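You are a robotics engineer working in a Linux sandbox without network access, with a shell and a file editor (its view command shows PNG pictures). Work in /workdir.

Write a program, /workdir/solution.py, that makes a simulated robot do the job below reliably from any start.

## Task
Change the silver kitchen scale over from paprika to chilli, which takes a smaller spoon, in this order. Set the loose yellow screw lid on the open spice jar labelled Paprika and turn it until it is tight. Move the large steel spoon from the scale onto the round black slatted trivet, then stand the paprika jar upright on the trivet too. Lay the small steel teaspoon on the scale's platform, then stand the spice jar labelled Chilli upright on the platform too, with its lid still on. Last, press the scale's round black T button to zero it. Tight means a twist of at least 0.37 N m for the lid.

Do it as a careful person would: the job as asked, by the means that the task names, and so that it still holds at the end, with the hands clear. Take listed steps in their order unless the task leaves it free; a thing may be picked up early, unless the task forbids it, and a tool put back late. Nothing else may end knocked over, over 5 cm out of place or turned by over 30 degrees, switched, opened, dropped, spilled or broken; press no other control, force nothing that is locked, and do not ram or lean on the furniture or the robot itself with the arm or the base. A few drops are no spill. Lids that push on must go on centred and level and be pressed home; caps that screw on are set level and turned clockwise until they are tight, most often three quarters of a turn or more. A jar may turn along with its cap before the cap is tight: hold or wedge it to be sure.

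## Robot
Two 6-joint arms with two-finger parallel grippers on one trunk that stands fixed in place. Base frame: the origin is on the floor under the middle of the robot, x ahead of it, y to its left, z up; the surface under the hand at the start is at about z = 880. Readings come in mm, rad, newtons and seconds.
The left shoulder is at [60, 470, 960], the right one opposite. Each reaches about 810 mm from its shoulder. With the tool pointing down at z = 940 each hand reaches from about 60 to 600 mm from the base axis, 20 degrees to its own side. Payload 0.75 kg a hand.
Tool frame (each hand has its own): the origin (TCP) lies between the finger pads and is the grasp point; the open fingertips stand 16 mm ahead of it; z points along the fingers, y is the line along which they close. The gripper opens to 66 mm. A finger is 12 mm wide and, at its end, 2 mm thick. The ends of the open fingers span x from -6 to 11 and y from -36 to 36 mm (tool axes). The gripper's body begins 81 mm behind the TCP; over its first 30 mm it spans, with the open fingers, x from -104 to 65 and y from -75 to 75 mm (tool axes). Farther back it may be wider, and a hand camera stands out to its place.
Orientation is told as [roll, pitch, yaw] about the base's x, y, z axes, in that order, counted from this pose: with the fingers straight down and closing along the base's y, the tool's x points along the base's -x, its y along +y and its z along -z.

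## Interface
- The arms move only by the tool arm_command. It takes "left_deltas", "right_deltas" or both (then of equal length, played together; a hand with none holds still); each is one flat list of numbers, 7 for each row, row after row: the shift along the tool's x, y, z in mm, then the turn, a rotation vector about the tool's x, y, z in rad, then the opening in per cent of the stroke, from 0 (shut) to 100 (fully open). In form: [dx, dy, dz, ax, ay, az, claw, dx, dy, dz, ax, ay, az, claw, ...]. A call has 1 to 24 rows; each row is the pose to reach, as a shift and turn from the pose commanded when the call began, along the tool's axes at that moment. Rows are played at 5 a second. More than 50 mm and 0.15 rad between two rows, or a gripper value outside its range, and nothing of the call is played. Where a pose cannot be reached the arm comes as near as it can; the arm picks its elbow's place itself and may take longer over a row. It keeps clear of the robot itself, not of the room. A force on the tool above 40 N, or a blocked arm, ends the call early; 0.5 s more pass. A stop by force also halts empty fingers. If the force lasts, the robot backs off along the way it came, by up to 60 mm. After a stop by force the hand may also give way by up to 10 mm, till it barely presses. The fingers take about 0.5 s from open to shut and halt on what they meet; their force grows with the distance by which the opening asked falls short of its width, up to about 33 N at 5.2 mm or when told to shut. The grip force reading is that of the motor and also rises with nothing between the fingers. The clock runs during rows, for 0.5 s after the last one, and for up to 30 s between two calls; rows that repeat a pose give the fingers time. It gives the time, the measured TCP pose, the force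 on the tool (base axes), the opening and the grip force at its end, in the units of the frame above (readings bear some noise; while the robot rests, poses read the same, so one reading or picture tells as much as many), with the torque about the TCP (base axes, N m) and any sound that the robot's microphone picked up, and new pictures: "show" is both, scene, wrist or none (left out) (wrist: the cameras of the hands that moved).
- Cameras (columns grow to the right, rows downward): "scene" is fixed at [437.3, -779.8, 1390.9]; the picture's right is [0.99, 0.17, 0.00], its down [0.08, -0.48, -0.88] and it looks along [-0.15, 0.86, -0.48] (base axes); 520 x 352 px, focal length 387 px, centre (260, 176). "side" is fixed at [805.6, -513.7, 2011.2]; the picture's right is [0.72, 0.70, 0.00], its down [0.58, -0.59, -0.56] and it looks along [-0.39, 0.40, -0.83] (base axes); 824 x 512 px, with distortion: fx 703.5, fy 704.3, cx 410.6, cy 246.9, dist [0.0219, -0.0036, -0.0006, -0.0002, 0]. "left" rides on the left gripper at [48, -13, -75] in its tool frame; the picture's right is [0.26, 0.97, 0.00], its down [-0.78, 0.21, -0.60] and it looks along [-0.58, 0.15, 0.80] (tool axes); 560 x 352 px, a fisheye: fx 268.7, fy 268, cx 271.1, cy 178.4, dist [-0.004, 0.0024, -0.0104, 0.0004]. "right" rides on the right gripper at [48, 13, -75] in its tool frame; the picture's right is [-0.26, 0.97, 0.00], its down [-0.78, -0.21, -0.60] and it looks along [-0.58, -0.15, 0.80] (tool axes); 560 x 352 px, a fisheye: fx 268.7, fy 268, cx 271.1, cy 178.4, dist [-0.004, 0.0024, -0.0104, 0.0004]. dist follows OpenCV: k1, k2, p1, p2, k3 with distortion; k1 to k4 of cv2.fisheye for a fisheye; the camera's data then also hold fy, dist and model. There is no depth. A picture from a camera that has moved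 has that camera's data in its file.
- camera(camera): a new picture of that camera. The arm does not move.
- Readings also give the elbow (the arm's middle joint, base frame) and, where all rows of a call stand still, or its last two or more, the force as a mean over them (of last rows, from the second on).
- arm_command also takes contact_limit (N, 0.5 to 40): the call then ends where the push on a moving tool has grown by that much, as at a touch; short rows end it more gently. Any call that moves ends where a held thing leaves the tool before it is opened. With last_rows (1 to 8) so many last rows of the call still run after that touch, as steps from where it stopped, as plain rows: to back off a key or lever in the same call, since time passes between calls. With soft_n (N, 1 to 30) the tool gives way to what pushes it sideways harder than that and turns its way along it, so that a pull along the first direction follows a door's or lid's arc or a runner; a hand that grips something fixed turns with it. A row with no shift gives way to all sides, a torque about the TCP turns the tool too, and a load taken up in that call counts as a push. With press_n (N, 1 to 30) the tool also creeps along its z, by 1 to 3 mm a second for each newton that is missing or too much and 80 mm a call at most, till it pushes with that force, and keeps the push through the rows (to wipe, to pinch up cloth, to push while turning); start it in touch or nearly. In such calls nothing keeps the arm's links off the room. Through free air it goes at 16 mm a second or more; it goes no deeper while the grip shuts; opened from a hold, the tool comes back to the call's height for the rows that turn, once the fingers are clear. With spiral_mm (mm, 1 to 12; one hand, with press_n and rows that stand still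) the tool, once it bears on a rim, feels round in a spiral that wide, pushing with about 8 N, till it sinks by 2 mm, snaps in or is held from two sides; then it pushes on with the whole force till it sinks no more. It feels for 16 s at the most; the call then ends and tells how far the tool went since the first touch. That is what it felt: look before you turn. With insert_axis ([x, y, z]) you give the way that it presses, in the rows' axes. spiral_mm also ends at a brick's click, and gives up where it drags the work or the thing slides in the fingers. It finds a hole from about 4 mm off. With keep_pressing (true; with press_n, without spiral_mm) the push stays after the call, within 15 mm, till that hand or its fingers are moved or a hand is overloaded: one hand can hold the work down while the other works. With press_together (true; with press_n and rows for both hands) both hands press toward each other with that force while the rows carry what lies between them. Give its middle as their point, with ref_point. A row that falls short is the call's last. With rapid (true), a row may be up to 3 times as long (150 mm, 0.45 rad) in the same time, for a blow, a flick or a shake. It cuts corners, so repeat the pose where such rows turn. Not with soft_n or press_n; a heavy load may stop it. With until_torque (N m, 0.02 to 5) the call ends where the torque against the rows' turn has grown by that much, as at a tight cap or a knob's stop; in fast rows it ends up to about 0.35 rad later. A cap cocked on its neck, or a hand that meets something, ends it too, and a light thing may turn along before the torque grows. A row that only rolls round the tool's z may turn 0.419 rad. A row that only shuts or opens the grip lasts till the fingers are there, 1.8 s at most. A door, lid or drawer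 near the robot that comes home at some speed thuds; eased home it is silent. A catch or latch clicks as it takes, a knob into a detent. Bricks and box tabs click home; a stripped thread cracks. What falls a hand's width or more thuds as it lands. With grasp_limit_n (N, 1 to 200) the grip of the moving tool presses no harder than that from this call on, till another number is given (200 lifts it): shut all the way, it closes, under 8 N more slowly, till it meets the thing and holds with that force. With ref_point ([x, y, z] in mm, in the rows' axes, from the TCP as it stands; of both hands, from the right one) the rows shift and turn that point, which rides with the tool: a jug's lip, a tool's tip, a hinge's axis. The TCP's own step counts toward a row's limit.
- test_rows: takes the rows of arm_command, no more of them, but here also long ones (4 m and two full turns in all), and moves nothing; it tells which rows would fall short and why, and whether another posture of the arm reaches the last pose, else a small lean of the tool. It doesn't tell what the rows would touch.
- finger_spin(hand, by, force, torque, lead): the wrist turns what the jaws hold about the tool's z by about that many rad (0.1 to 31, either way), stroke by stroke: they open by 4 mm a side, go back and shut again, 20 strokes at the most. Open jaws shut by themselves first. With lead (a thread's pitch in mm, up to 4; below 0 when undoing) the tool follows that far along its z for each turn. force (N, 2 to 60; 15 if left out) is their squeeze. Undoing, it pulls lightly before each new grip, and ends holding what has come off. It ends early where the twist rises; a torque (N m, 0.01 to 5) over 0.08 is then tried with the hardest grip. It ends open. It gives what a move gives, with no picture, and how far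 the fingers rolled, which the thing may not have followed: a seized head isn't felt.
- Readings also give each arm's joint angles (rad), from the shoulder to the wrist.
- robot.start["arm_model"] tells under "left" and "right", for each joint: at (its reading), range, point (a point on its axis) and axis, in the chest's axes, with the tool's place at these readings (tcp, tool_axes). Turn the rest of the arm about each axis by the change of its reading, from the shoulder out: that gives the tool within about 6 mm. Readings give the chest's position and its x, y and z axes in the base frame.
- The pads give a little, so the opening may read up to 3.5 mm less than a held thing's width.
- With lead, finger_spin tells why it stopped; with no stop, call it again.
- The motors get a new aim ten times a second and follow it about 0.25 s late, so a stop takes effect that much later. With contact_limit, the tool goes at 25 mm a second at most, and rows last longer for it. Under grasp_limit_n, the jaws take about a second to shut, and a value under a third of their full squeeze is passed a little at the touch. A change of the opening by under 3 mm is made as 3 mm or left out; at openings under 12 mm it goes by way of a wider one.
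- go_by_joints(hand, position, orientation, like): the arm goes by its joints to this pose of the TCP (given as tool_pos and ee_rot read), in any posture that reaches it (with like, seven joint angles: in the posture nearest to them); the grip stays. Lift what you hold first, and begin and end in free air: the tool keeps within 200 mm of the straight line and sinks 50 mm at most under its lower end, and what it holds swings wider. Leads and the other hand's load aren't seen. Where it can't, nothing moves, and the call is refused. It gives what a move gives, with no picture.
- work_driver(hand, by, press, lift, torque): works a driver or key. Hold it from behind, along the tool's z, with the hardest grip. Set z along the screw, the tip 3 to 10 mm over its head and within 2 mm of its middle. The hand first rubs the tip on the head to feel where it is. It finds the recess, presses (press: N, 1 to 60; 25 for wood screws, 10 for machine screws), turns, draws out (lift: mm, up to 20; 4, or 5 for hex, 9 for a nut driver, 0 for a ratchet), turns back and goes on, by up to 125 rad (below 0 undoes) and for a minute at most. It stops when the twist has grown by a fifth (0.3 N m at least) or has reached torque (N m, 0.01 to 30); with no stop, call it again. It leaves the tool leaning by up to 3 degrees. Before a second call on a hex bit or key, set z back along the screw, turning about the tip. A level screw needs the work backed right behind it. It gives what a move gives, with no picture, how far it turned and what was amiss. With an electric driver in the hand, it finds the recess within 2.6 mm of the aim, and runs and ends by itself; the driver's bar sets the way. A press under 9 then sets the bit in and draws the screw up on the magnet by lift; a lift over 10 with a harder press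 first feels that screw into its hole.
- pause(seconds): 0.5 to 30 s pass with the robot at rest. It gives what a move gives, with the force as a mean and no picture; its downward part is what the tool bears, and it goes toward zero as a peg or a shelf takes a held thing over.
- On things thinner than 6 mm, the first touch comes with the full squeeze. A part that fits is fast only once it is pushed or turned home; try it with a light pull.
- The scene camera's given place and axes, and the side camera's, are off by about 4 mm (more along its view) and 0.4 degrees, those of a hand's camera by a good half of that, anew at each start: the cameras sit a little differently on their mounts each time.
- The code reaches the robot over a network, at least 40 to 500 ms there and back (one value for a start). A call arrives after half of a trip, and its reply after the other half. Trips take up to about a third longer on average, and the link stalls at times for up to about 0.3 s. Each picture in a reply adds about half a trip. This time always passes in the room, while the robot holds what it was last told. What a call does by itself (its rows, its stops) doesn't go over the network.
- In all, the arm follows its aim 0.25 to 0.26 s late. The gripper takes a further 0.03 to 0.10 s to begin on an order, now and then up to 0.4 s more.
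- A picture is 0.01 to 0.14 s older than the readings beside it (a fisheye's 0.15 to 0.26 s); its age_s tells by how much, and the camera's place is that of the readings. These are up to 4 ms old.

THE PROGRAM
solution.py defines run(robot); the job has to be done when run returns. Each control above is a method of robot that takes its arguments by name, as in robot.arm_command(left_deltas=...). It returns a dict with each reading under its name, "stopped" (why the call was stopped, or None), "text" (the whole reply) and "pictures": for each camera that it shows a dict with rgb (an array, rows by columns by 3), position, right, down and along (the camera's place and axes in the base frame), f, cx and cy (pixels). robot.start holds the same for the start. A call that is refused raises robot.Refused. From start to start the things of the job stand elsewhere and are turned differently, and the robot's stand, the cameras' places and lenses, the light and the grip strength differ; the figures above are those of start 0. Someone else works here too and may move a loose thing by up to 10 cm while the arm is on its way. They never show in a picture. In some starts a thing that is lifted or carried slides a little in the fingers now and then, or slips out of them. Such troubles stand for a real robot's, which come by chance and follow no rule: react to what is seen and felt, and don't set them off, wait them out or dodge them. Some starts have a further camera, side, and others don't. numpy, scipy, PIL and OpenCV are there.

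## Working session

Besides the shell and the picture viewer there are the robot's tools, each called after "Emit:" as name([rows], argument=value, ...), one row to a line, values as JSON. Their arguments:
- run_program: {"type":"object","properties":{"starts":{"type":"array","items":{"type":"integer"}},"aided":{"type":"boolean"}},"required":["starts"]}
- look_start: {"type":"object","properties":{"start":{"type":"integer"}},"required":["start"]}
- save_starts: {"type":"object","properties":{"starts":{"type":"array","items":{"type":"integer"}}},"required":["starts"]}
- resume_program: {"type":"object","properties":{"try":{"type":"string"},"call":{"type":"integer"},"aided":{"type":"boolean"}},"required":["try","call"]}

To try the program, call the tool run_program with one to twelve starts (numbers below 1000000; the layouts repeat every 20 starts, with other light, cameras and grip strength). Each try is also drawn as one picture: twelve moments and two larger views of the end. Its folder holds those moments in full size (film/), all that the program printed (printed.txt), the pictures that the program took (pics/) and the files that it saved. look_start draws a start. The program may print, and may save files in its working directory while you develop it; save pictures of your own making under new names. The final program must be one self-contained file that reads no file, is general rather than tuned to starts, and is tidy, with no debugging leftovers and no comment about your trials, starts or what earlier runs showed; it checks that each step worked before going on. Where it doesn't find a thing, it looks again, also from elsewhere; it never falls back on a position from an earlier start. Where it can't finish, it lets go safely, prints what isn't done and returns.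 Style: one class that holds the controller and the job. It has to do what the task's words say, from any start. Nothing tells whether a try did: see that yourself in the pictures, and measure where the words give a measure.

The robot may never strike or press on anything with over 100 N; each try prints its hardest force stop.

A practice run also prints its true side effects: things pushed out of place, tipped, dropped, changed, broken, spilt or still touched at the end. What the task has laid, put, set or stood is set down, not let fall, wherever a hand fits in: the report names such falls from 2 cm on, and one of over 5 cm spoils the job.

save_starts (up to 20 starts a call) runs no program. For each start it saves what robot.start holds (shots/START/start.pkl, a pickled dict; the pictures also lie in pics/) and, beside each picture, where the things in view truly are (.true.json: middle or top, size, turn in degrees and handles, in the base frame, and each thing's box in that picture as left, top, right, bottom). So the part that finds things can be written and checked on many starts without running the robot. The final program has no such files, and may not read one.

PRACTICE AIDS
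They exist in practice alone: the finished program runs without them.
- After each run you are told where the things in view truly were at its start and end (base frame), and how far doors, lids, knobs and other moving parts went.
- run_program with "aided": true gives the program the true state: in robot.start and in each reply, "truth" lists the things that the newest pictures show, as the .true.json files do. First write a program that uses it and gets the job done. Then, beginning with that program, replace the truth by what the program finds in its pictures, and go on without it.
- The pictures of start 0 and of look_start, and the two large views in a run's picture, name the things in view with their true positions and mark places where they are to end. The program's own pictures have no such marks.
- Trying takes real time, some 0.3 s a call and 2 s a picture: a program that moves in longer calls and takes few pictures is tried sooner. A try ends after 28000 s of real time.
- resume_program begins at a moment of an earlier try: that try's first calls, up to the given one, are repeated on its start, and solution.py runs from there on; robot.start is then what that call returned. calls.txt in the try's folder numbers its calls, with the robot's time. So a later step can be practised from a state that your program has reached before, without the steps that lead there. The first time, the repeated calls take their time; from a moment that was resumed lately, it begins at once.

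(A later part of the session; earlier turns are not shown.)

```bash
cd /workdir && cat src/c_world.py
```

```text
    # ------------------------------------------- knowing where the things are

    def others(self, *things):
        """The things whose places are known, but for these and those in a hand."""
        left_out = [*things, *(arm.held for arm in self.arms.values())]
        return [thing for thing in self.things if thing.place is not None and not any(thing is out for out in left_out)]

    def loose(self, thing):
        return self.others(thing, self.counter, self.clutter, self.scale, self.trivet)

    def level_at(self, places):
        """The height of the surface at some places; not a number outside the work area."""
        level = np.where((beside(places, self.counter) < 0) & (beside(places, self.clutter) > -40), TABLE, np.nan)
        for base in (self.scale, self.trivet):
            level = np.where(beside(places, base) < 0, base.place[2], level)
        return level

    def sightings(self, thing, views, around):
        """Where some views show this thing: (sureness, place, heading). Less will do where it is expected."""
        if thing.kind == "scale":
            return find_scale(views)
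        if thing.kind == "trivet":
            return find_trivet(views, around)
        loose = self.loose(thing)
        if thing.kind == "spoon":
            views = [read_steel(view, self.counter, self.scale, self.trivet, loose) for view in views]
        if thing.kind == "fallen jar":
            views = [without(view, loose) for view in views]
        spot, fit, sure = FINDERS[thing.kind]
        guesses, found = [] if thing.place is None else [(thing.place, thing.yaw)], []
        for level in (SCALE_TOP,) if thing is self.spoon and thing.place is None else (TABLE, SCALE_TOP):
            spots = spot(views, thing.size, level, around, lambda grid: self.level_at(grid) == level)
            guesses += [(at_height(place, level), yaw) for score, place, yaw in spots if score > 0.1]
        for guess in guesses:
            share, place, yaw = fit(views, thing.size, *guess)
            expected = thing.place is None or not moved(thing, place, yaw, 14.0)
            if all(apart(place, other.place) > 15 for other in loose):
                found.append((share / sure / (0.65 if expected else 0.85 if place[2] > TABLE else 1), place, yaw))
        return [seen for seen in found if seen[0] > 1]

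    def locate(self, thing, views, anywhere=False):
        """Take a thing's place from some views, and tell whether they show it."""
        found = self.sightings(thing, views, None if anywhere or thing.place is None else thing.place)
        if found:
            _, thing.place, thing.yaw = max(found, key=lambda seen: seen[0])
            thing.lost = False
        return bool(found)

    def miss(self, thing):
        """It is a setback if a thing does not show where it should, unless it was missed there before and not gone."""
        if not thing.faint:
            thing.lost = True
            raise RuntimeError("the %s is not where it was" % thing.name)

    def confirm(self, thing, views, slack=14.0):
        """Refine a thing's place from some views; it is a setback if it has moved."""
        place, yaw = thing.place, thing.yaw
        if not self.locate(thing, views):
            self.miss(thing)
        elif moved(thing, place, yaw, slack):
            raise RuntimeError("the %s has moved" % thing.name)

    def overview(self, see):
        """Views of the whole work area, taken one by one with `see`; after setbacks the hands are turned differently."""
        for hand, side in (("right", 1), ("left", -1)):
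            for x, y, z, yaw, lean in OUTLOOKS:
                yaw = side * (yaw - 8 * self.setbacks) * DEG
                self.travel(self.arms[hand], np.array([x, side * y, TABLE + z, yaw, lean * DEG]))
                yield see(self.arms[hand])

    def view_of(self, place, turned=0.0):
        """A view of a place and what is round it, by the nearer hand, turned so far from its arm's heading."""
        arm = self.arms["left" if place[1] > 0 else "right"]
        yaw = bearing(place - arm.point[1]) + turned
        stance = np.r_[place - 60 * heading(yaw), yaw, 0]
        outward = stance[:3] - arm.point[1]
        stance[:2] += unit(outward[:2]) * max(200 - np.linalg.norm(outward[:2]), 0)
        self.travel(arm, raised(arm, stance, TABLE + 205))
        return self.look(arm)

    def views_around(self, place):
        """Views of a place from three sides, taken one by one."""
        return (self.view_of(place, turned + 0.4 * math.sin(self.setbacks)) for turned in (0.0, 1.2, -1.2))

    def side_view(self, arm):
        """A view of what a hand holds, taken by the other hand."""
        other, side = (self.arms["right"], 1) if arm.hand == "left" else (self.arms["left"], -1)
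        place = self.pose(arm)[0]
        stance = raised(other, np.r_[place - [0, 260 * side, 0], 90 * DEG * side, 15 * DEG], TRAVEL + 10)
        self.go(other, np.r_[stance[:3], bearing(place - stance[:3]), stance[4]])
        view = self.look(other)
        self.park(other)
        return view

    def look_around(self, thing):
        """Look for a thing from several sides of its last place; tells whether it was seen."""
        views, last, missed = [], thing.place, thing.lost
        for view in self.views_around(last):
            views.append(view)
            if self.locate(thing, views) or len(views) > 1 and self.locate(thing, views[-1:]):
                thing.faint = missed and apart(last, thing.place) < 8
                return True
        return False

    def find(self, thing):
        """Look for a thing round its last place, then all over the work area, where a closed jar may also lie fallen."""
        if thing.place is not None and self.look_around(thing):
            return
        views = list(self.overview(self.look))
        if thing.kind in ("jar", "fallen jar"):
            for kind in ("jar", "fallen jar"):
                remake(thing, kind, thing.size)
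                if self.locate(thing, views, anywhere=True):
                    return
            remake(thing, "jar", thing.size)
        elif self.locate(thing, views, anywhere=True):
            return
        thing.lost, self.setbacks = True, self.setbacks + 2
        raise RuntimeError("the %s is nowhere to be seen" % thing.name)

    def map_counter(self):
        self.first_views = [*map(self.snap, self.arms.values()), *self.overview(self.snap)]
        self.build_map(self.first_views)
        self.counter.place, self.counter.yaw = find_counter_edge(self.first_views)

    def survey(self):
        """Find the job's things on the counter. What lies behind the scale counts as taken up."""
        for thing in self.things[2:]:
            if thing.place is None and not self.locate(thing, self.first_views):
                self.find(thing)
            if thing is self.scale:
                depth = SCALE_HALF[0] - beside(thing.place, self.counter)
                self.clutter.place = in_axes(self.counter.place, self.counter.yaw, depth, 0, 25)
                self.clutter.yaw = self.counter.yaw

    # ------------------------------------------------------------ planning

    def whim(self, count):
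        """A bias for each of so many choices, which makes the choice differ after each setback."""
        return self.setbacks * np.cos(self.setbacks * np.arange(count))

    def rate(self, arm, thing, poses, ignoring=()):
        """For each pose (x, y, z, heading) of a thing and each way to grip it, the best stance and its ease.

        For a thing in the hand, the only way is the one in which it is held.
        """
        headings, held = poses[:, 3, None, None], arm.held is thing
        if thing.kind == "spoon":
            yaw = headings + (arm.twist if held else np.repeat([0, math.pi], 5)[:, None])
            lean = np.tile([0, 15, -15, 30, -30], 2) * DEG
        elif thing.kind == "fallen jar":
            yaw, lean = headings + np.repeat([0, math.pi], 3)[:, None], np.array([-15, -30, -45, 45, 52, 60]) * DEG
        else:
            yaw, lean = np.arange(24) * 15 * DEG, np.array([0, 15, 30]) * DEG
        stances = gripping(thing, poses[:, None, None, :3], headings, yaw, arm.lean if held else lean[:, None])
        usable = within_reach(arm, stances) & within_reach(arm, shifted(stances, 35 * UP))
        near, hand, things = stances[usable], hand_points(MM_PER_CLAW * thing.claw), self.others(thing, self.clutter, *ignoring)
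        way_up = np.linspace(near, hovering(arm, near), 4)[:3]
        clear = np.min([room(carried(step, hand), things, poses[0, 2]) for step in way_up], axis=0)
        clear = np.minimum(clear, carried(near, hand[hand[:, 2] < -60])[..., 2].min(-1, initial=np.inf) - poses[0, 2])
        strain = 150 / np.clip(clear, 3, 30) + 14 * abs(near[:, 4]) + 1.5 * wrist_turn(arm, near) ** 2
        if held:
            strain += 4 * abs(wrist_turn(arm, near) - wrist_turn(arm, self.stance(arm)))
        ease = np.full(usable.shape, -np.inf)
        ease[usable] = np.where(clear > 3, -strain, -np.inf)
        best = ease.argmax(2)[..., None]
        return np.take_along_axis(stances, best[..., None], 2)[:, :, 0], np.take_along_axis(ease, best, 2)[..., 0]

    def elbow_room(self, thing, poses):
        """For each pose of a thing, how far it would be from the others and from the counter's edge."""
        skin = in_axes(poses[:, None, :3], poses[:, 3:], *thing.skin.T)
        return np.minimum(room(skin, self.others(thing), poses[0, 2]), -beside(skin, self.counter).max(1))

    def free_poses(self, thing, middle, span):
        """Poses on the bare counter, within `span` of a point, with room for a thing."""
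        steps = np.arange(-span, span + 1, 20.0)
        headings = np.arange(24) * 15 * DEG if thing.kind == "spoon" else [0.0]
        poses = np.array([(middle[0] + dx, middle[1] + dy, TABLE, yaw) for dx in steps for dy in steps for yaw in headings])
        clear = self.elbow_room(thing, poses)
        return poses[clear >= min(14, clear.max())]

    def plan_leg(self, thing, goals, ignoring=()):
        """The next leg of a thing's way to one of its goals, straight there or to where a hand can take it on.

        Gives the arm, its stances to pick and to put, and the thing's pose there. After setbacks it varies
        the grip, and where there is no room the fingers open less the next time.
        """
        here, legs = np.array([[*thing.place, thing.yaw]]), []
        picks = [self.rate(arm, thing, here) for arm in self.arms.values()]
        puts = [self.rate(arm, thing, goals, ignoring) for arm in self.arms.values()]

        def consider(poses, ratings, onward):
            for arm, (pick, pick_ease), (put, put_ease) in zip(self.arms.values(), picks, ratings):
                ease = pick_ease + put_ease + onward[:, None] + self.whim(pick.shape[1])
                k, grip = np.unravel_index(ease.argmax(), ease.shape)
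                legs.append((ease[k, grip], arm, pick[0, grip], put[k, grip], poses[k]))

        consider(goals, puts, -0.3 * np.arange(len(goals)))
        if max(leg[0] for leg in legs) < -45:
            stops = self.free_poses(thing, (self.counter.place[0] + 140, 0), 140)
            ratings = [self.rate(arm, thing, stops) for arm in self.arms.values()]
            onward = np.max([(ease + put[1].max(0)).max(1) for (_, ease), put in zip(ratings, puts)], axis=0)
            way = sum(np.linalg.norm(stops[:, :2] - end[0, :2], axis=1) for end in (here, goals))
            consider(stops, ratings, onward - 150 / np.minimum(self.elbow_room(thing, stops), 40) - 0.02 * way - 10)
        ease, *leg = max(legs, key=lambda leg: leg[0])
        if not np.isfinite(ease):
            thing.lost, thing.claw = True, max(thing.claw - 15, (thing.width[1] + 3) / MM_PER_CLAW)
            raise RuntimeError("no hand has room to move the %s" % thing.name)
        return leg

    def plan_carry(self, arm, goal):
        """Stances that take the held thing to just above a goal, as low as is safe, round what stands high."""
        start, goal = self.stance(arm), unwound(arm, goal)
        points, things = np.vstack([hand_points(self.gap(arm)), arm.load]), self.others()
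        start[2] = goal[2] = TABLE - carried(start, arm.load)[:, 2].min() + start[2]
        ys = np.arange(min(start[1], goal[1]) - 100, max(start[1], goal[1]) + 101, 40)
        bearings = [[start[3:]], [goal[3:]], [(start[3:] + goal[3:]) / 2], [(start[3], 0), (goal[3], 0)]]
        detours = [[np.r_[self.counter.place[0] + x, y, start[2], way] for way in ways]
                   for x in range(30, 300, 35) for y in ys for ways in bearings]
        for margin in (12, 6):
            routes = []
            for via in [[]] + detours:
                stances = np.vstack([start, between([start, *via, goal], 15.0)])
                lift = maximum_filter1d(lift_needed(carried(stances, points), things, margin), 5, mode="nearest")
                stances[:, 2] += lift
                if within_reach(arm, stances, 6.0).all():
                    if not via and lift.max() < CLEARANCE + 30 and self.joint_path(arm, stances, 16.0):
                        return stances
                    routes.append((15 * len(stances) + 4 * lift.max() + 6 * lift.mean(), stances))
            for _, stances in sorted(routes, key=lambda route: route[0])[:30]:
                if self.joint_path(arm, stances, 16.0):
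                    return stances
        raise RuntimeError("there is no way to carry the %s" % arm.held.name)

    # ------------------------------------------------------ picking and putting

    def holds(self, arm):
        return arm.held.width[0] < self.gap(arm) < arm.held.width[1]

    def check_hold(self, arm):
        if not self.holds(arm):
            raise RuntimeError("the %s is not properly in the hand" % arm.held.name)

    def pick(self, arm, thing, stance):
        """Grip a thing much as planned, after a look from above and a last one from close by."""
        arm.twist, arm.lean = stance[3] - thing.yaw, stance[4]

        def grip():
            return gripping(thing, thing.place, thing.yaw, thing.yaw + arm.twist, arm.lean)

        self.set_claw(arm, 100.0)
        self.travel(arm, hovering(arm, stance, 45 * (thing.kind == "spoon")))
        self.confirm(thing, [self.look(arm)])
        self.set_claw(arm, thing.claw)
        self.go(arm, hovering(arm, grip()), drawn_back(grip(), 60 if "jar" in thing.kind else 32))
        view = self.look(arm)
        if thing.kind == "spoon":
            view = read_steel(view, self.counter, self.scale, self.trivet, [])
            fit, *pose = fit_spoon([view], thing.size, thing.place, thing.yaw, whole=False)
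            note('    handle %.2f' % fit, pose[0], np.degrees(pose[1]).round())
            if fit > 0.25:
                thing.place, thing.yaw = pose
            else:
                self.miss(thing)
        else:
            self.confirm(thing, [view], 6.0)
        self.settle(arm, drawn_back(grip(), 55 if "jar" in thing.kind else 25), 3.0)
        stance = grip()
        if thing.kind == "spoon":
            # Fingertips that drag on the surface as they shut roll a spoon over, so they feel for the surface first.
            self.settle(arm, shifted(stance, 6 * UP), 1.5)
            stance = shifted(stance, (self.touch_down(arm, stance, depth=8.0) + 2.2) * UP)
        self.settle(arm, stance)
        self.set_claw(arm, 0.0, 13 if thing.kind == "lid" else 200)
        place, axes = self.pose(arm)
        thing.faint = False
        arm.held, arm.load = thing, (in_axes(thing.place, thing.yaw, *thing.skin.T) - place) @ axes
        self.check_hold(arm)

    def carry(self, arm, goal):
        self.go(arm, *self.plan_carry(arm, goal), stride=16.0)
        self.check_hold(arm)

    def open_hand(self, arm, claw):
        """Ease off what the hand presses on, and open it."""
        self.follow(arm, [self.joints(arm)])
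        self.set_claw(arm, claw)
        arm.held = arm.load = None

    def withdraw(self, arm, behind=0.0):
        """Lift the open hand clear."""
        here = self.stance(arm)
        self.go(arm, drawn_back(here, 25), hovering(arm, here), hovering(arm, here, behind), stride=20.0)
        self.set_claw(arm, 100.0)

    def sits_well(self, arm, view):
        """Whether a held jar's lid is where it should be between the fingers; for other things the gap tells enough."""
        self.check_hold(arm)
        if arm.held.kind != "jar":
            return True
        (place, axes), (foot, tilt) = view.tool, gauge_jar([view], arm.held.size, self.loose(arm.held))
        shift = foot + turn(tilt * axes[:, 1]) @ UP * arm.held.size - place - axes @ arm.load[-12:].mean(0)
        note('    slid %.1f tilt %.1f' % (np.linalg.norm(shift), np.degrees(tilt)))
        return np.linalg.norm(shift) < 6.5

    def take_as_it_sits(self, arm, view, pose):
        """See from two sides how a jar has slid or swung in the hand; gives a stance that stands it upright at a pose."""
        jar, (place, axes), lean = arm.held, view.tool, self.stance(arm)[4]
        foot, tilt = gauge_jar([view, self.side_view(arm)], jar.size, self.loose(jar))
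        note('    REGAUGED', axes.T @ (foot - place), '%.1f' % np.degrees(tilt))
        arm.load, arm.lean = (foot + jar.skin @ turn(tilt * axes[:, 1]).T - place) @ axes, lean + tilt
        stances, ease = self.rate(arm, jar, pose[None])
        if not np.isfinite(ease[0, 0]):
            raise RuntimeError("the hand has no room to stand the %s upright" % jar.name)
        return stances[0, 0]

    def put(self, arm, stance, pose):
        """Carry the held thing to a pose, make sure of it and of what it is to rest on, and set it down."""
        thing = arm.held
        for tries_left in (3, 2, 1, 0):
            stance = shifted(stance, (in_axes(pose[:3], pose[3], *thing.skin.T) - carried(stance, arm.load)).mean(0))
            self.carry(arm, stance)
            view = self.look(arm)
            if self.sits_well(arm, view) or not tries_left:
                if beside(pose[:3], self.trivet) < 0 and not shows_trivet(view, self.trivet, self.counter):
                    self.miss(self.trivet)
                self.settle(arm, shifted(stance, CLEARANCE * UP), 2.0)
                self.touch_down(arm, stance, depth=-1.0 if thing.kind == "spoon" else 15.0)
                if thing.kind != "jar" or not tries_left or self.sits_well(arm, view := self.snap(arm)):
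                    break
            stance = self.take_as_it_sits(arm, view, pose)
        self.let_go(arm, pose)

    def let_go(self, arm, pose):
        """Let go of a thing that has been set down at a pose, and see where it has come to rest."""
        thing = arm.held
        thing.place, thing.yaw, thing.lost = pose[:3], pose[3], True
        self.open_hand(arm, thing.claw)
        self.withdraw(arm, 45 * (thing.kind == "spoon"))
        views = [self.look(arm)]
        if beside(thing.place, self.trivet) < 0:
            self.locate(self.trivet, views)
        if not self.locate(thing, views):
            self.find(thing)

    def make_room(self, thing):
        """Where a jar on the counter leaves the hands no room to grip a spoon or the lid, stand it farther off."""
        here = np.array([[*thing.place, thing.yaw]])
        if thing.kind == "jar" or any(np.isfinite(self.rate(arm, thing, here)[1]).any() for arm in self.arms.values()):
            return
        for jar in sorted(self.others(thing), key=lambda other: apart(other.place, thing.place)):
            if jar.kind == "jar" and jar.place[2] == TABLE and apart(jar.place, thing.place) < 130:
                poses = self.free_poses(jar, jar.place, 160)
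                poses = poses[np.linalg.norm(poses[:, :2] - thing.place[:2], axis=1) > 150]
                arm, pick, put, pose = self.plan_leg(jar, poses[np.argsort(np.linalg.norm(poses[:, :3] - jar.place, axis=1))])
                self.pick(arm, jar, pick)
                self.put(arm, put, pose)
                return

    def stand_up(self, jar):
        """Take a jar that has fallen over across its body, from the lid's end, and stand it on the counter."""
        here, grips = np.array([[*jar.place, jar.yaw]]), []
        for arm in self.arms.values():
            stances, ease = self.rate(arm, jar, here)
            ease = ease[0] + 30 * abs(stances[0, :, 4]) + self.whim(ease.shape[1])
            grips += [(own, arm, stance) for own, stance in zip(ease, stances[0])]
        ease, arm, stance = max(grips, key=lambda grip: grip[0])
        note('STAND UP', arm.hand, deg(stance), ease)
        if not np.isfinite(ease):
            jar.lost = True
            raise RuntimeError("no hand has room to lift the fallen %s" % jar.name)
        self.pick(arm, jar, stance)
        arm.lean += math.cos(arm.twist) * 90 * DEG
        remake(jar, "jar", jar.size)
        self.set_aside(arm)

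    def bring(self, thing, goals, arrived):
        """Move a thing, leg by leg, to one of the poses that goals() gives, until arrived() says so."""
        for _ in range(5):
            if thing.lost:
                self.find(thing)
            if thing.kind == "fallen jar":
                self.stand_up(thing)
                continue
            if arrived():
                return
            self.make_room(thing)
            arm, pick, put, pose = self.plan_leg(thing, goals())
            self.pick(arm, thing, pick)
            self.put(arm, put, pose)
        raise RuntimeError("the %s does not get to its place" % thing.name)

    def recover(self):
        """After a setback: set down whatever may still be held, and lift the hands clear."""
        for arm in self.arms.values():
            thing = arm.held
            if thing is not None and self.holds(arm):
                self.set_aside(arm)
            elif thing is not None:
                thing.place, thing.lost = at_height(self.pose(arm)[0], TABLE), True
                self.open_hand(arm, 100.0)
                self.withdraw(arm)
            if arm.steadying:
                self.stop_steadying(arm)

    def set_aside(self, arm):
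        """Put the held thing on the nearest free spot of the counter."""
        here = self.stance(arm)
        poses = self.free_poses(arm.held, here, 200)
        stances, ease = self.rate(arm, arm.held, poses)
        ease = ease[:, 0] - 0.1 * np.linalg.norm(poses[:, :2] - here[:2], axis=1)
        best = (ease + self.whim(len(poses))).argmax()
        self.put(arm, stances[best, 0], poses[best])

    def lower_loads(self):
        """As a last resort, lower what is still held onto what is under it and let go."""
        for arm in self.arms.values():
            if arm.held is not None:
                here = self.stance(arm)
                self.touch_down(arm, here, depth=here[2] - TABLE - 16)
                self.open_hand(arm, 100.0)
                self.withdraw(arm)
```

```bash
cd /workdir && cat src/b_ctrl.py src/a_things.py
```

```text
class ScaleChangeover:
    """The controller of both arms and the job they do."""

    def __init__(self, robot):
        self.robot = robot
        self.now = robot.start
        self.arms = {hand: make_arm(robot.start, hand) for hand in HANDS}
        self.certainty = np.diag(np.tile(CALIBRATION_SPREAD, 2) ** -2.0)
        self.grain_sum = np.zeros(MAP_SHAPE, np.float32)
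        self.grain_weight = np.zeros(MAP_SHAPE, np.float32)
        self.anchor, self.first_views = np.zeros(2 * len(CALIBRATION_SPREAD)), []
        self.turned, self.setbacks = 0.0, 0
        for arm in self.arms.values():
            self.lose_aim(arm)
        self.things = [make_thing(*made) for made in (
            ("counter", "counter"), ("back of the counter", "counter"), ("scale", "scale"), ("trivet", "trivet"),
            ("lid", "lid", LID_HEIGHT), ("chilli jar", "jar", CLOSED_HEIGHT), ("paprika jar", "open jar", JAR_HEIGHT),
            ("large spoon", "spoon"), ("teaspoon", "spoon", TEASPOON))]
        (self.counter, self.clutter, self.scale, self.trivet,
         self.lid, self.chilli, self.paprika, self.spoon, self.teaspoon) = self.things

    # ------------------------------------------------------------ moving

    def call(self, control, **arguments):
        self.now = getattr(self.robot, control)(**arguments)
        return self.now

    def joints(self, arm):
        """Joint readings, refined by the tool's reading, which is finer."""
        q = np.array(self.now[arm.hand + "_joint angles"])[JOINTS]
        axes = Rotation.from_euler("xyz", self.now[arm.hand + "_ee_rot"]).as_matrix() @ DOWN
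        fine = unchain(arm, np.array(self.now[arm.hand + "_tool_pos"]), axes, q, margin=-0.003)
        return q if fine is None or np.abs(fine - q).max() > 0.01 else fine

    def pose(self, arm):
        return true_pose(arm, self.joints(arm))

    def stance(self, arm):
        place, axes = self.pose(arm)
        yaw = bearing(axes[:, 1]) - math.pi / 2
        return unwound(arm, np.r_[place, yaw, math.atan2(axes[:, 2] @ heading(yaw), -axes[2, 2])])

    def aimed_joints(self, arm):
        q = self.joints(arm)
        aimed = unchain(arm, *arm.aim, q)
        return q if aimed is None or np.abs(aimed - q).max() > 0.2 else aimed

    def lose_aim(self, arm):
        """After the robot has changed the command by itself, take it to be where the arm is."""
        arm.aim, arm.adrift = chain(arm, self.joints(arm))[:2], True

    def with_lead(self, arm, path):
        """Commands for a path of joint readings, ahead of each joint by its dead band."""
        held = self.joints(arm)
        middle, half = dead_band(arm, held)
        side, commands = np.clip((self.aimed_joints(arm) - held - middle) / half, -1, 1), []
        arm.ways = np.zeros(6)
        for q in path:
            middle, half = dead_band(arm, q)
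            moves = np.abs(q - held) > [0.03 * DEG, 0.1 * DEG, 0.08 * DEG, 0.1 * DEG, 0.1 * DEG, 0.15 * DEG]
            side, arm.ways = (np.where(moves, np.sign(q - held), old) for old in (side, arm.ways))
            held = np.where(moves, q, held)
            commands.append(held + middle + side * half)
        return commands

    def torques(self, arm):
        """The torques of the shoulder and the elbow; the force reading is reckoned from them for the wrist's middle."""
        _, _, points, axes = chain(arm, self.joints(arm))
        return np.cross(points[4] - points[1:3], axes[1:3]) @ self.now[arm.hand + "_ft_force"] / 1000

    def mend_aim(self, arm):
        """After a move through free air, put what the dead band does not explain down to the command."""
        q, aimed = self.joints(arm), self.aimed_joints(arm)
        middle, half = dead_band(arm, q)
        lead = aimed - q - middle
        side = np.where(arm.ways != 0, arm.ways, lead / half)
        side[1:3] = 1.2 * (2 * self.torques(arm) - SLIP_UP - SLIP_DOWN) / (SLIP_DOWN - SLIP_UP)
        error = lead - np.clip(side, -1, 1) * half
        arm.aim, arm.adrift = chain(arm, aimed - (1.0 if arm.adrift else 0.8) * error)[:2], False

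    def joint_path(self, arm, stances, stride):
        """Joint readings, row by row, along straight legs through some stances; none if the arm cannot follow them."""
        q, path = self.joints(arm), []
        for stance in between([self.stance(arm)] + [unwound(arm, stance) for stance in stances], stride):
            goal = joints_for(arm, stance[:3], tool_axes(stance), q)
            if goal is None or np.abs(goal - q).max() > 0.7:
                return []
            (here, before), (there, after) = chain(arm, q)[:2], chain(arm, goal)[:2]
            count = math.ceil(max(np.linalg.norm(there - here) / 36, np.linalg.norm(turn_vector(before.T @ after)) / 0.12, 1))
            path, q = path + list(np.linspace(q, goal, count + 1)[1:]), goal
        return path

    def go(self, arm, *stances, stride=30.0, free=True):
        """Take the tool through some stances; `free` says that it touches nothing on the way."""
        path = self.joint_path(arm, stances, stride)
        if not path:
            raise RuntimeError("a pose is out of the %s arm's reach" % arm.hand)
        self.follow(arm, path)
        if free:
            self.mend_aim(arm)

    def follow(self, arm, path):
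        commands = self.with_lead(arm, path + path[-1:])
        arm.parked = False
        for first in range(0, len(commands), 24):
            rows, (place, axes) = [], arm.aim
            for command in commands[first:first + 24]:
                arm.aim = chain(arm, command)[:2]
                rows += np.r_[axes.T @ (arm.aim[0] - place), turn_vector(axes.T @ arm.aim[1]), arm.claw].tolist()
            reply = self.call("arm_command", **{arm.hand + "_deltas": rows})
            if reply["stopped"] or "out of reach" in reply["text"]:
                self.lose_aim(arm)
                raise RuntimeError("the %s arm stopped short: %s" % (arm.hand, reply["stopped"] or "out of reach"))

    def settle(self, arm, stance, within=1.0, tries=4):
        """Bring the tool to a stance through free air and trim it there."""
        for _ in range(tries):
            place, axes = self.pose(arm)
            twist = turn_vector(tool_axes(stance) @ axes.T)
            if max(np.linalg.norm(stance[:3] - place), 100 * np.linalg.norm(twist)) < within:
                break
            self.go(arm, stance, stride=15.0)

    def travel(self, arm, stance):
        """Take an empty hand over everything to a stance, with the other hand out of the way."""
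        for other in self.arms.values():
            if other is not arm:
                self.park(other)
        here = self.stance(arm)
        self.go(arm, raised(arm, here, max(here[2], TRAVEL)), raised(arm, stance, max(stance[2], TRAVEL)), stance)

    def park(self, arm):
        if not arm.parked and not arm.steadying:
            here, side = self.stance(arm), 1 if arm.hand == "left" else -1
            self.go(arm, raised(arm, here, max(here[2], TRAVEL)), np.array([280, 360 * side, TABLE + 220, -0.3 * side, 0]))
            arm.parked = True

    def park_both(self):
        for arm in self.arms.values():
            self.park(arm)

    def set_claw(self, arm, claw, force=200):
        if claw != arm.claw:
            arm.claw = claw
            self.call("arm_command", **{arm.hand + "_deltas": ([0.0] * 6 + [claw]) * 3}, grasp_limit_n=force)

    def gap(self, arm):
        return self.now[arm.hand + "_finger_gap"]

    def touch_down(self, arm, stance, push=1.1, depth=15.0):
        """Lower the tool toward a stance until a joint pushes so many N m; gives how far above the stance that is."""
        for height in np.arange(5.0 if self.stance(arm)[2] > stance[2] + 7 else 2.5, -depth, -2.5):
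            self.go(arm, shifted(stance, height * UP), free=False)
            reached = self.stance(arm)[2] - stance[2]
            note('      step %.1f %.1f' % (height, reached), self.torques(arm) - SLIP_DOWN, (self.stance(arm) - stance)[:2])
            if (self.torques(arm) - SLIP_DOWN).max() > push and reached > height + 0.5:
                break
            self.mend_aim(arm)
        return reached

    # ------------------------------------------- knowing where the hands are

    def snap(self, arm):
        """A view from a hand's camera, placed by the arm's calibration alone."""
        view = make_view(self.robot.camera(camera=arm.hand)["pictures"][arm.hand], arm, self.joints(arm), self.gap(arm))
        read_colours(view)
        read_materials(view)
        pose_view(view)
        hand_shadow(view, arm.load)
        return view

    def adjust(self, views, ties, tolerances):
        """Fit both arms' calibrations and the views' poses to grain matches.

        A tie is (view index, its sight lines, other view index, its sight lines), or has None
        and map points for the last two. Gives the matches that agree and the new certainty.
        """
        size, arms = len(CALIBRATION_SPREAD), list(self.arms.values())
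        prior = block_diag(self.certainty, *[np.diag(POSE_SPREAD ** -2.0)] * len(views))
        mean = np.r_[self.anchor, np.zeros(6 * len(views))]
        state = np.concatenate([arm.calibration for arm in arms] + [view.residue for view in views])
        for tolerance in tolerances:
            slopes = np.zeros((len(views), 6, len(state)))
            for k, view in enumerate(views):
                first = size * HANDS.index(view.arm.hand)
                slopes[k, :, first:first + size] = calibrated(view.arm, view.q)[2]
                slopes[k, :, 2 * size + 6 * k:2 * size + 6 * k + 6] = np.eye(6)
            normal, pull, agreed = prior.copy(), prior @ (mean - state), np.zeros(len(views), int)
            for a, lines, b, others in ties:
                points, slope = on_counter(views[a], lines)
                slope = slope @ slopes[a]
                if b is not None:
                    others, other_slope = on_counter(views[b], others)
                    slope = slope - other_slope @ slopes[b]
                miss = others[:, :2] - points
                distance = np.linalg.norm(miss, axis=1)
                weight = np.repeat((1 + (distance / tolerance) ** 2) ** -2.0 / max(tolerance, 0.7) ** 2, 2)
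                slope = slope.reshape(-1, len(state))
                normal += slope.T @ (slope * weight[:, None])
                pull += slope.T @ (miss.ravel() * weight)
                agreed[[a] if b is None else [a, b]] += (distance < 1.5).sum()
            state = state + np.linalg.solve(normal, pull)
            for k, arm in enumerate(arms):
                arm.calibration = state[k * size:(k + 1) * size]
            for view, residue in zip(views, state[2 * size:].reshape(-1, 6)):
                view.residue = residue
                pose_view(view)
        return agreed, np.linalg.inv(np.linalg.inv(normal)[:2 * size, :2 * size])

    def add_to_map(self, view):
        band, weight = grain_of(view)
        weight = weight * (self.grain_weight < 0.6)
        self.grain_sum += band * weight
        self.grain_weight += weight

    def build_map(self, views):
        """Tie the first views together by the grain; that also calibrates the arms."""
        for arm in self.arms.values():
            arm.calibration = np.zeros(len(CALIBRATION_SPREAD))
            arm.camera_place = fit_mount([view for view in views if view.arm is arm])[0]
        for view in views:
            pose_view(view)
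            hand_shadow(view)
        for same_arm, reach, step, tolerances in ((True, 24, 36, (20, 10, 5, 3, 2)), (False, 24, 36, (20, 10, 5, 3, 2)),
                                                  (False, 5, 28, (2, 1, 1, 1))):
            grains, ties = [grain_of(view) for view in views], []
            for a, first in enumerate(views):
                for b, second in enumerate(views[:a]):
                    if first.arm is second.arm or not same_arm:
                        own, other = match_grain(grains[a], grains[b], reach, step)
                        ties.append((a, sight_lines(first, own), b, sight_lines(second, other)))
            agreed, certainty = self.adjust(views, ties, tolerances)
        note('map', agreed)
        if (agreed < 30).sum() > 3:
            raise RuntimeError("the views of the counter do not fit together")
        self.certainty, self.anchor = certainty, np.concatenate([arm.calibration for arm in self.arms.values()])
        for view, count in zip(views, agreed):
            if count >= 30:
                self.add_to_map(view)

    def look(self, arm):
        """A view placed by the grain map; it also corrects the arm's idea of its pose."""
        view = self.snap(arm)
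        known = self.grain_sum / (self.grain_weight + 1e-6), self.grain_weight
        for reach, tolerances in ((10, (8, 4, 2, 1)), (3, (1.5, 1, 1))):
            own, other = match_grain(grain_of(view), known, reach, 12 if view.place[2] < TABLE + 190 else 20)
            agreed, certainty = self.adjust([view], [(0, sight_lines(view, own), None, other)], tolerances)
        self.certainty, self.anchor = certainty, np.concatenate([arm.calibration for arm in self.arms.values()])
        arm.residue = view.residue
        note('  look', view.index, arm.hand, view.tag, 'call', self.n, 't', self.now['clock'], 'n', agreed[0], view.residue[:3])
        if agreed[0] >= 40:
            self.add_to_map(view)
        return view


# ------------------------------------------------- things and the room between

def make_thing(name, kind, size=1.0):
    """A thing of the job. Its place is the middle of its foot; of the counter, scale and trivet, of the top.

    In its own axes, `blocks` are upright blocks (offset, half length, half width, rounding, top) that
    enclose it, `skin` are points on it, `hold` is where it is gripped and `pad` the tool's point for that.
    `claw` is the opening to approach it with and `width` the range of the gap when it is held. It is `lost`
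    while it has to be looked for, and `faint` if it was missed at a place where it then turned out to be.
    """
    thing = SimpleNamespace(name=name, kind=kind, size=size, place=None, yaw=0.0, claw=100.0, lost=False, faint=False)
    if kind == "counter":
        thing.blocks = [(1000, 1000, 2000, 0, 0)]
    elif kind == "scale":
        thing.blocks = [(0, *(SCALE_HALF - 15), 15, 0)]
    elif kind == "trivet":
        thing.blocks = [(0, 0, 0, TRIVET_RADIUS, 0)]
    elif kind == "spoon":
        u = np.r_[np.linspace(-94, 30, 9), 42, 62, 82, 93]
        half, height = spoon_shape(u)
        thing.skin = size * np.vstack([np.c_[u, side * half, z] for side in (1, -1) for z in (0 * u, height + 3)])
        thing.blocks = [size * np.array(block) for block in ((-28, 61, 0, 6, 17), (62, 13, 0, 20, 18))]
        thing.hold, thing.pad, thing.width, thing.claw = (-22 * size, 0, 1.2), (3, 0, 16), (3.0, 14.0), 55.0
    else:
        radius = LID_RADIUS if kind == "lid" else JAR_RADIUS
        thing.skin = np.vstack([ring(UP * z, radius, 12) for z in np.linspace(0, size, 2 if kind == "lid" else 5)])
        thing.blocks = [(0, 0, 0, radius, size)]
        thing.hold, thing.pad = ((0, 0, 12), (2, 0, 9)) if kind == "lid" else ((0, 0, 62), JAR_PAD)
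        thing.width = (2 * LID_RADIUS - 5, 2 * radius + 3)
    if kind == "fallen jar":
        thing.skin, thing.hold = (points @ turn([0, -math.pi / 2, 0]) + [-size / 2, 0, JAR_RADIUS]
                                  for points in (thing.skin, thing.hold))
        thing.blocks = [(0, size / 2 - 10, JAR_RADIUS - 10, 10, 2 * JAR_RADIUS)]
    return thing


def remake(thing, kind, size):
    vars(thing).update(vars(make_thing(thing.name, kind, size)), place=thing.place)


def moved(thing, place, yaw, slack):
    """Whether a pose is more than `slack` mm from a thing's, or for a spoon, at an angle to it."""
    return np.linalg.norm(place - thing.place) > slack or thing.kind == "spoon" and abs(wrap(yaw - thing.yaw)) > 0.2


def rests_on(thing, middle, yaw, half):
    """Whether a thing's foot is on the square of this half width about a middle."""
    offset = thing.place - middle
    return abs(offset[2]) < 1 and abs(offset @ heading(yaw)) < half and abs(offset @ heading(yaw + math.pi / 2)) < half


def block_distances(points, thing):
    """For each of a thing's blocks, how far points are beside it and how far above it."""
    offsets = points - thing.place
    u, v = offsets @ heading(thing.yaw), offsets @ heading(thing.yaw + math.pi / 2)
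    for middle, length, width, rounding, top in thing.blocks:
        du, dv = abs(u - middle) - length, abs(v) - width
        aside = np.hypot(np.maximum(du, 0), np.maximum(dv, 0)) + np.minimum(np.maximum(du, dv), 0) - rounding
        yield aside, offsets[..., 2] - top


def beside(points, thing):
    """How far points are outside a thing's outline, as seen from above."""
    return np.min([aside for aside, _ in block_distances(points, thing)], axis=0)


def room(points, things, level):
    """For each set of points, their least distance from the things that rise above a level."""
    least = np.full(points.shape[:-2], 100.0)
    for thing in things:
        if thing.place[2] + max(block[4] for block in thing.blocks) > level + 1:
            for aside, above in block_distances(points, thing):
                least = np.minimum(least, np.maximum(aside, above).min(-1))
    return least


def lift_needed(points, things, margin):
    """For each set of points, how far it has to rise to pass over the things that are within a margin of it."""
    return np.max([np.where(aside < margin, CLEARANCE - above, -100).max(-1)
                   for thing in things for aside, above in block_distances(points, thing)], axis=0)


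def hand_points(gap):
    """Points on the fingers, the gripper's body, its cameras and the wrist, in tool axes."""
    z = np.array([16, 6, -4, -20, -38, -56, -70.0])
    front, back, thick = (np.interp(-z, [-16, 4, 56, 81], ends) for ends in ([-3, -9, -26, -36], [9, 13, 25, 25], [2, 9, 30, 42]))
    parts = [np.c_[x, side * (gap / 2 + y), z] for x in (front, back) for y in (0 * z, thick) for side in (1, -1)]
    for xs, ys, z in (((-36, -3, 30), np.linspace(-75, 75, 7), -81), ((-104, -82, -60), (-24, 0, 24), -81),
                      ((48, 65), (-30, 0, 30), -68), ((-50, 0, 50), (-45, 0, 45), -150), ((-45, 45), (-45, 45), -230)):
        parts.append([(x, y, z) for x in xs for y in ys])
    return np.vstack(parts)


def carried(stances, points):
    """Where points given in tool axes are at each stance."""
    return stances[..., None, :3] + points @ np.swapaxes(tool_axes(stances), -1, -2)


def gripping(thing, place, thing_yaw, yaw, lean):
    """The stances that grip a thing at a place, for arrays of its headings and the hand's yaws and leans."""
    thing_yaw, yaw, lean = np.broadcast_arrays(thing_yaw, yaw, lean)
    stance = np.stack([0 * yaw, 0 * yaw, 6 * abs(np.sin(lean)) * (thing.kind == "spoon"), yaw, lean], -1)
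    stance[..., :3] += in_axes(place, thing_yaw, *thing.hold) - tool_axes(stance) @ thing.pad
    return stance


def wrist_offset(arm, stances):
    return stances[..., :3] - 200 * tool_axes(stances)[..., 2] - arm.point[1]


def wrist_turn(arm, stances):
    """How far the hand is turned from the arm's own heading."""
    return wrap(stances[..., 3] - bearing(wrist_offset(arm, stances)))


def unwound(arm, stance):
    """The stance with its yaw counted the way that the wrist turns to it."""
    return np.r_[stance[:3], bearing(wrist_offset(arm, stance)) + wrist_turn(arm, stance), stance[4]]


def within_reach(arm, stances, slack=0.0):
    """Which stances the arm takes with ease; `slack` allows so many more mm of stretch and degrees of wrist."""
    span, turned = np.linalg.norm(wrist_offset(arm, stances), axis=-1), wrist_turn(arm, stances)
    return ((span > 190 - slack) & (span < REACH + slack) & (abs(turned) < (155 + slack) * DEG)
            & (stances[..., 4] * np.cos(turned) > -(16 + slack / 3) * DEG))


def drawn_back(stances, distance):
    """The stances drawn back along the fingers."""
    stances = stances.copy()
    stances[..., :3] -= tool_axes(stances)[..., 2] * distance
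    return stances


def hovering(arm, stances, behind=0.0):
    """Where a hand starts down to these stances; from a little behind that its camera sees more."""
    z = np.maximum(stances[..., 2:3] + 100, TRAVEL)
    stances = drawn_back(stances, (z - stances[..., 2:3]) / np.maximum(np.cos(stances[..., 4:]), 0.8))
    stances[..., :3] -= behind * heading(stances[..., 3])
    return raised(arm, stances, z[..., 0])


def raised(arm, stances, z):
    """The stances taken to a height, and drawn toward the shoulder where that would be out of reach."""
    stances = stances.copy()
    stances[..., 2] = z
    offset = wrist_offset(arm, stances)
    most = np.sqrt((REACH - 3) ** 2 - offset[..., 2:] ** 2)
    stances[..., :2] -= unit(offset[..., :2]) * np.maximum(np.linalg.norm(offset[..., :2], axis=-1, keepdims=True) - most, 0)
    return stances
```

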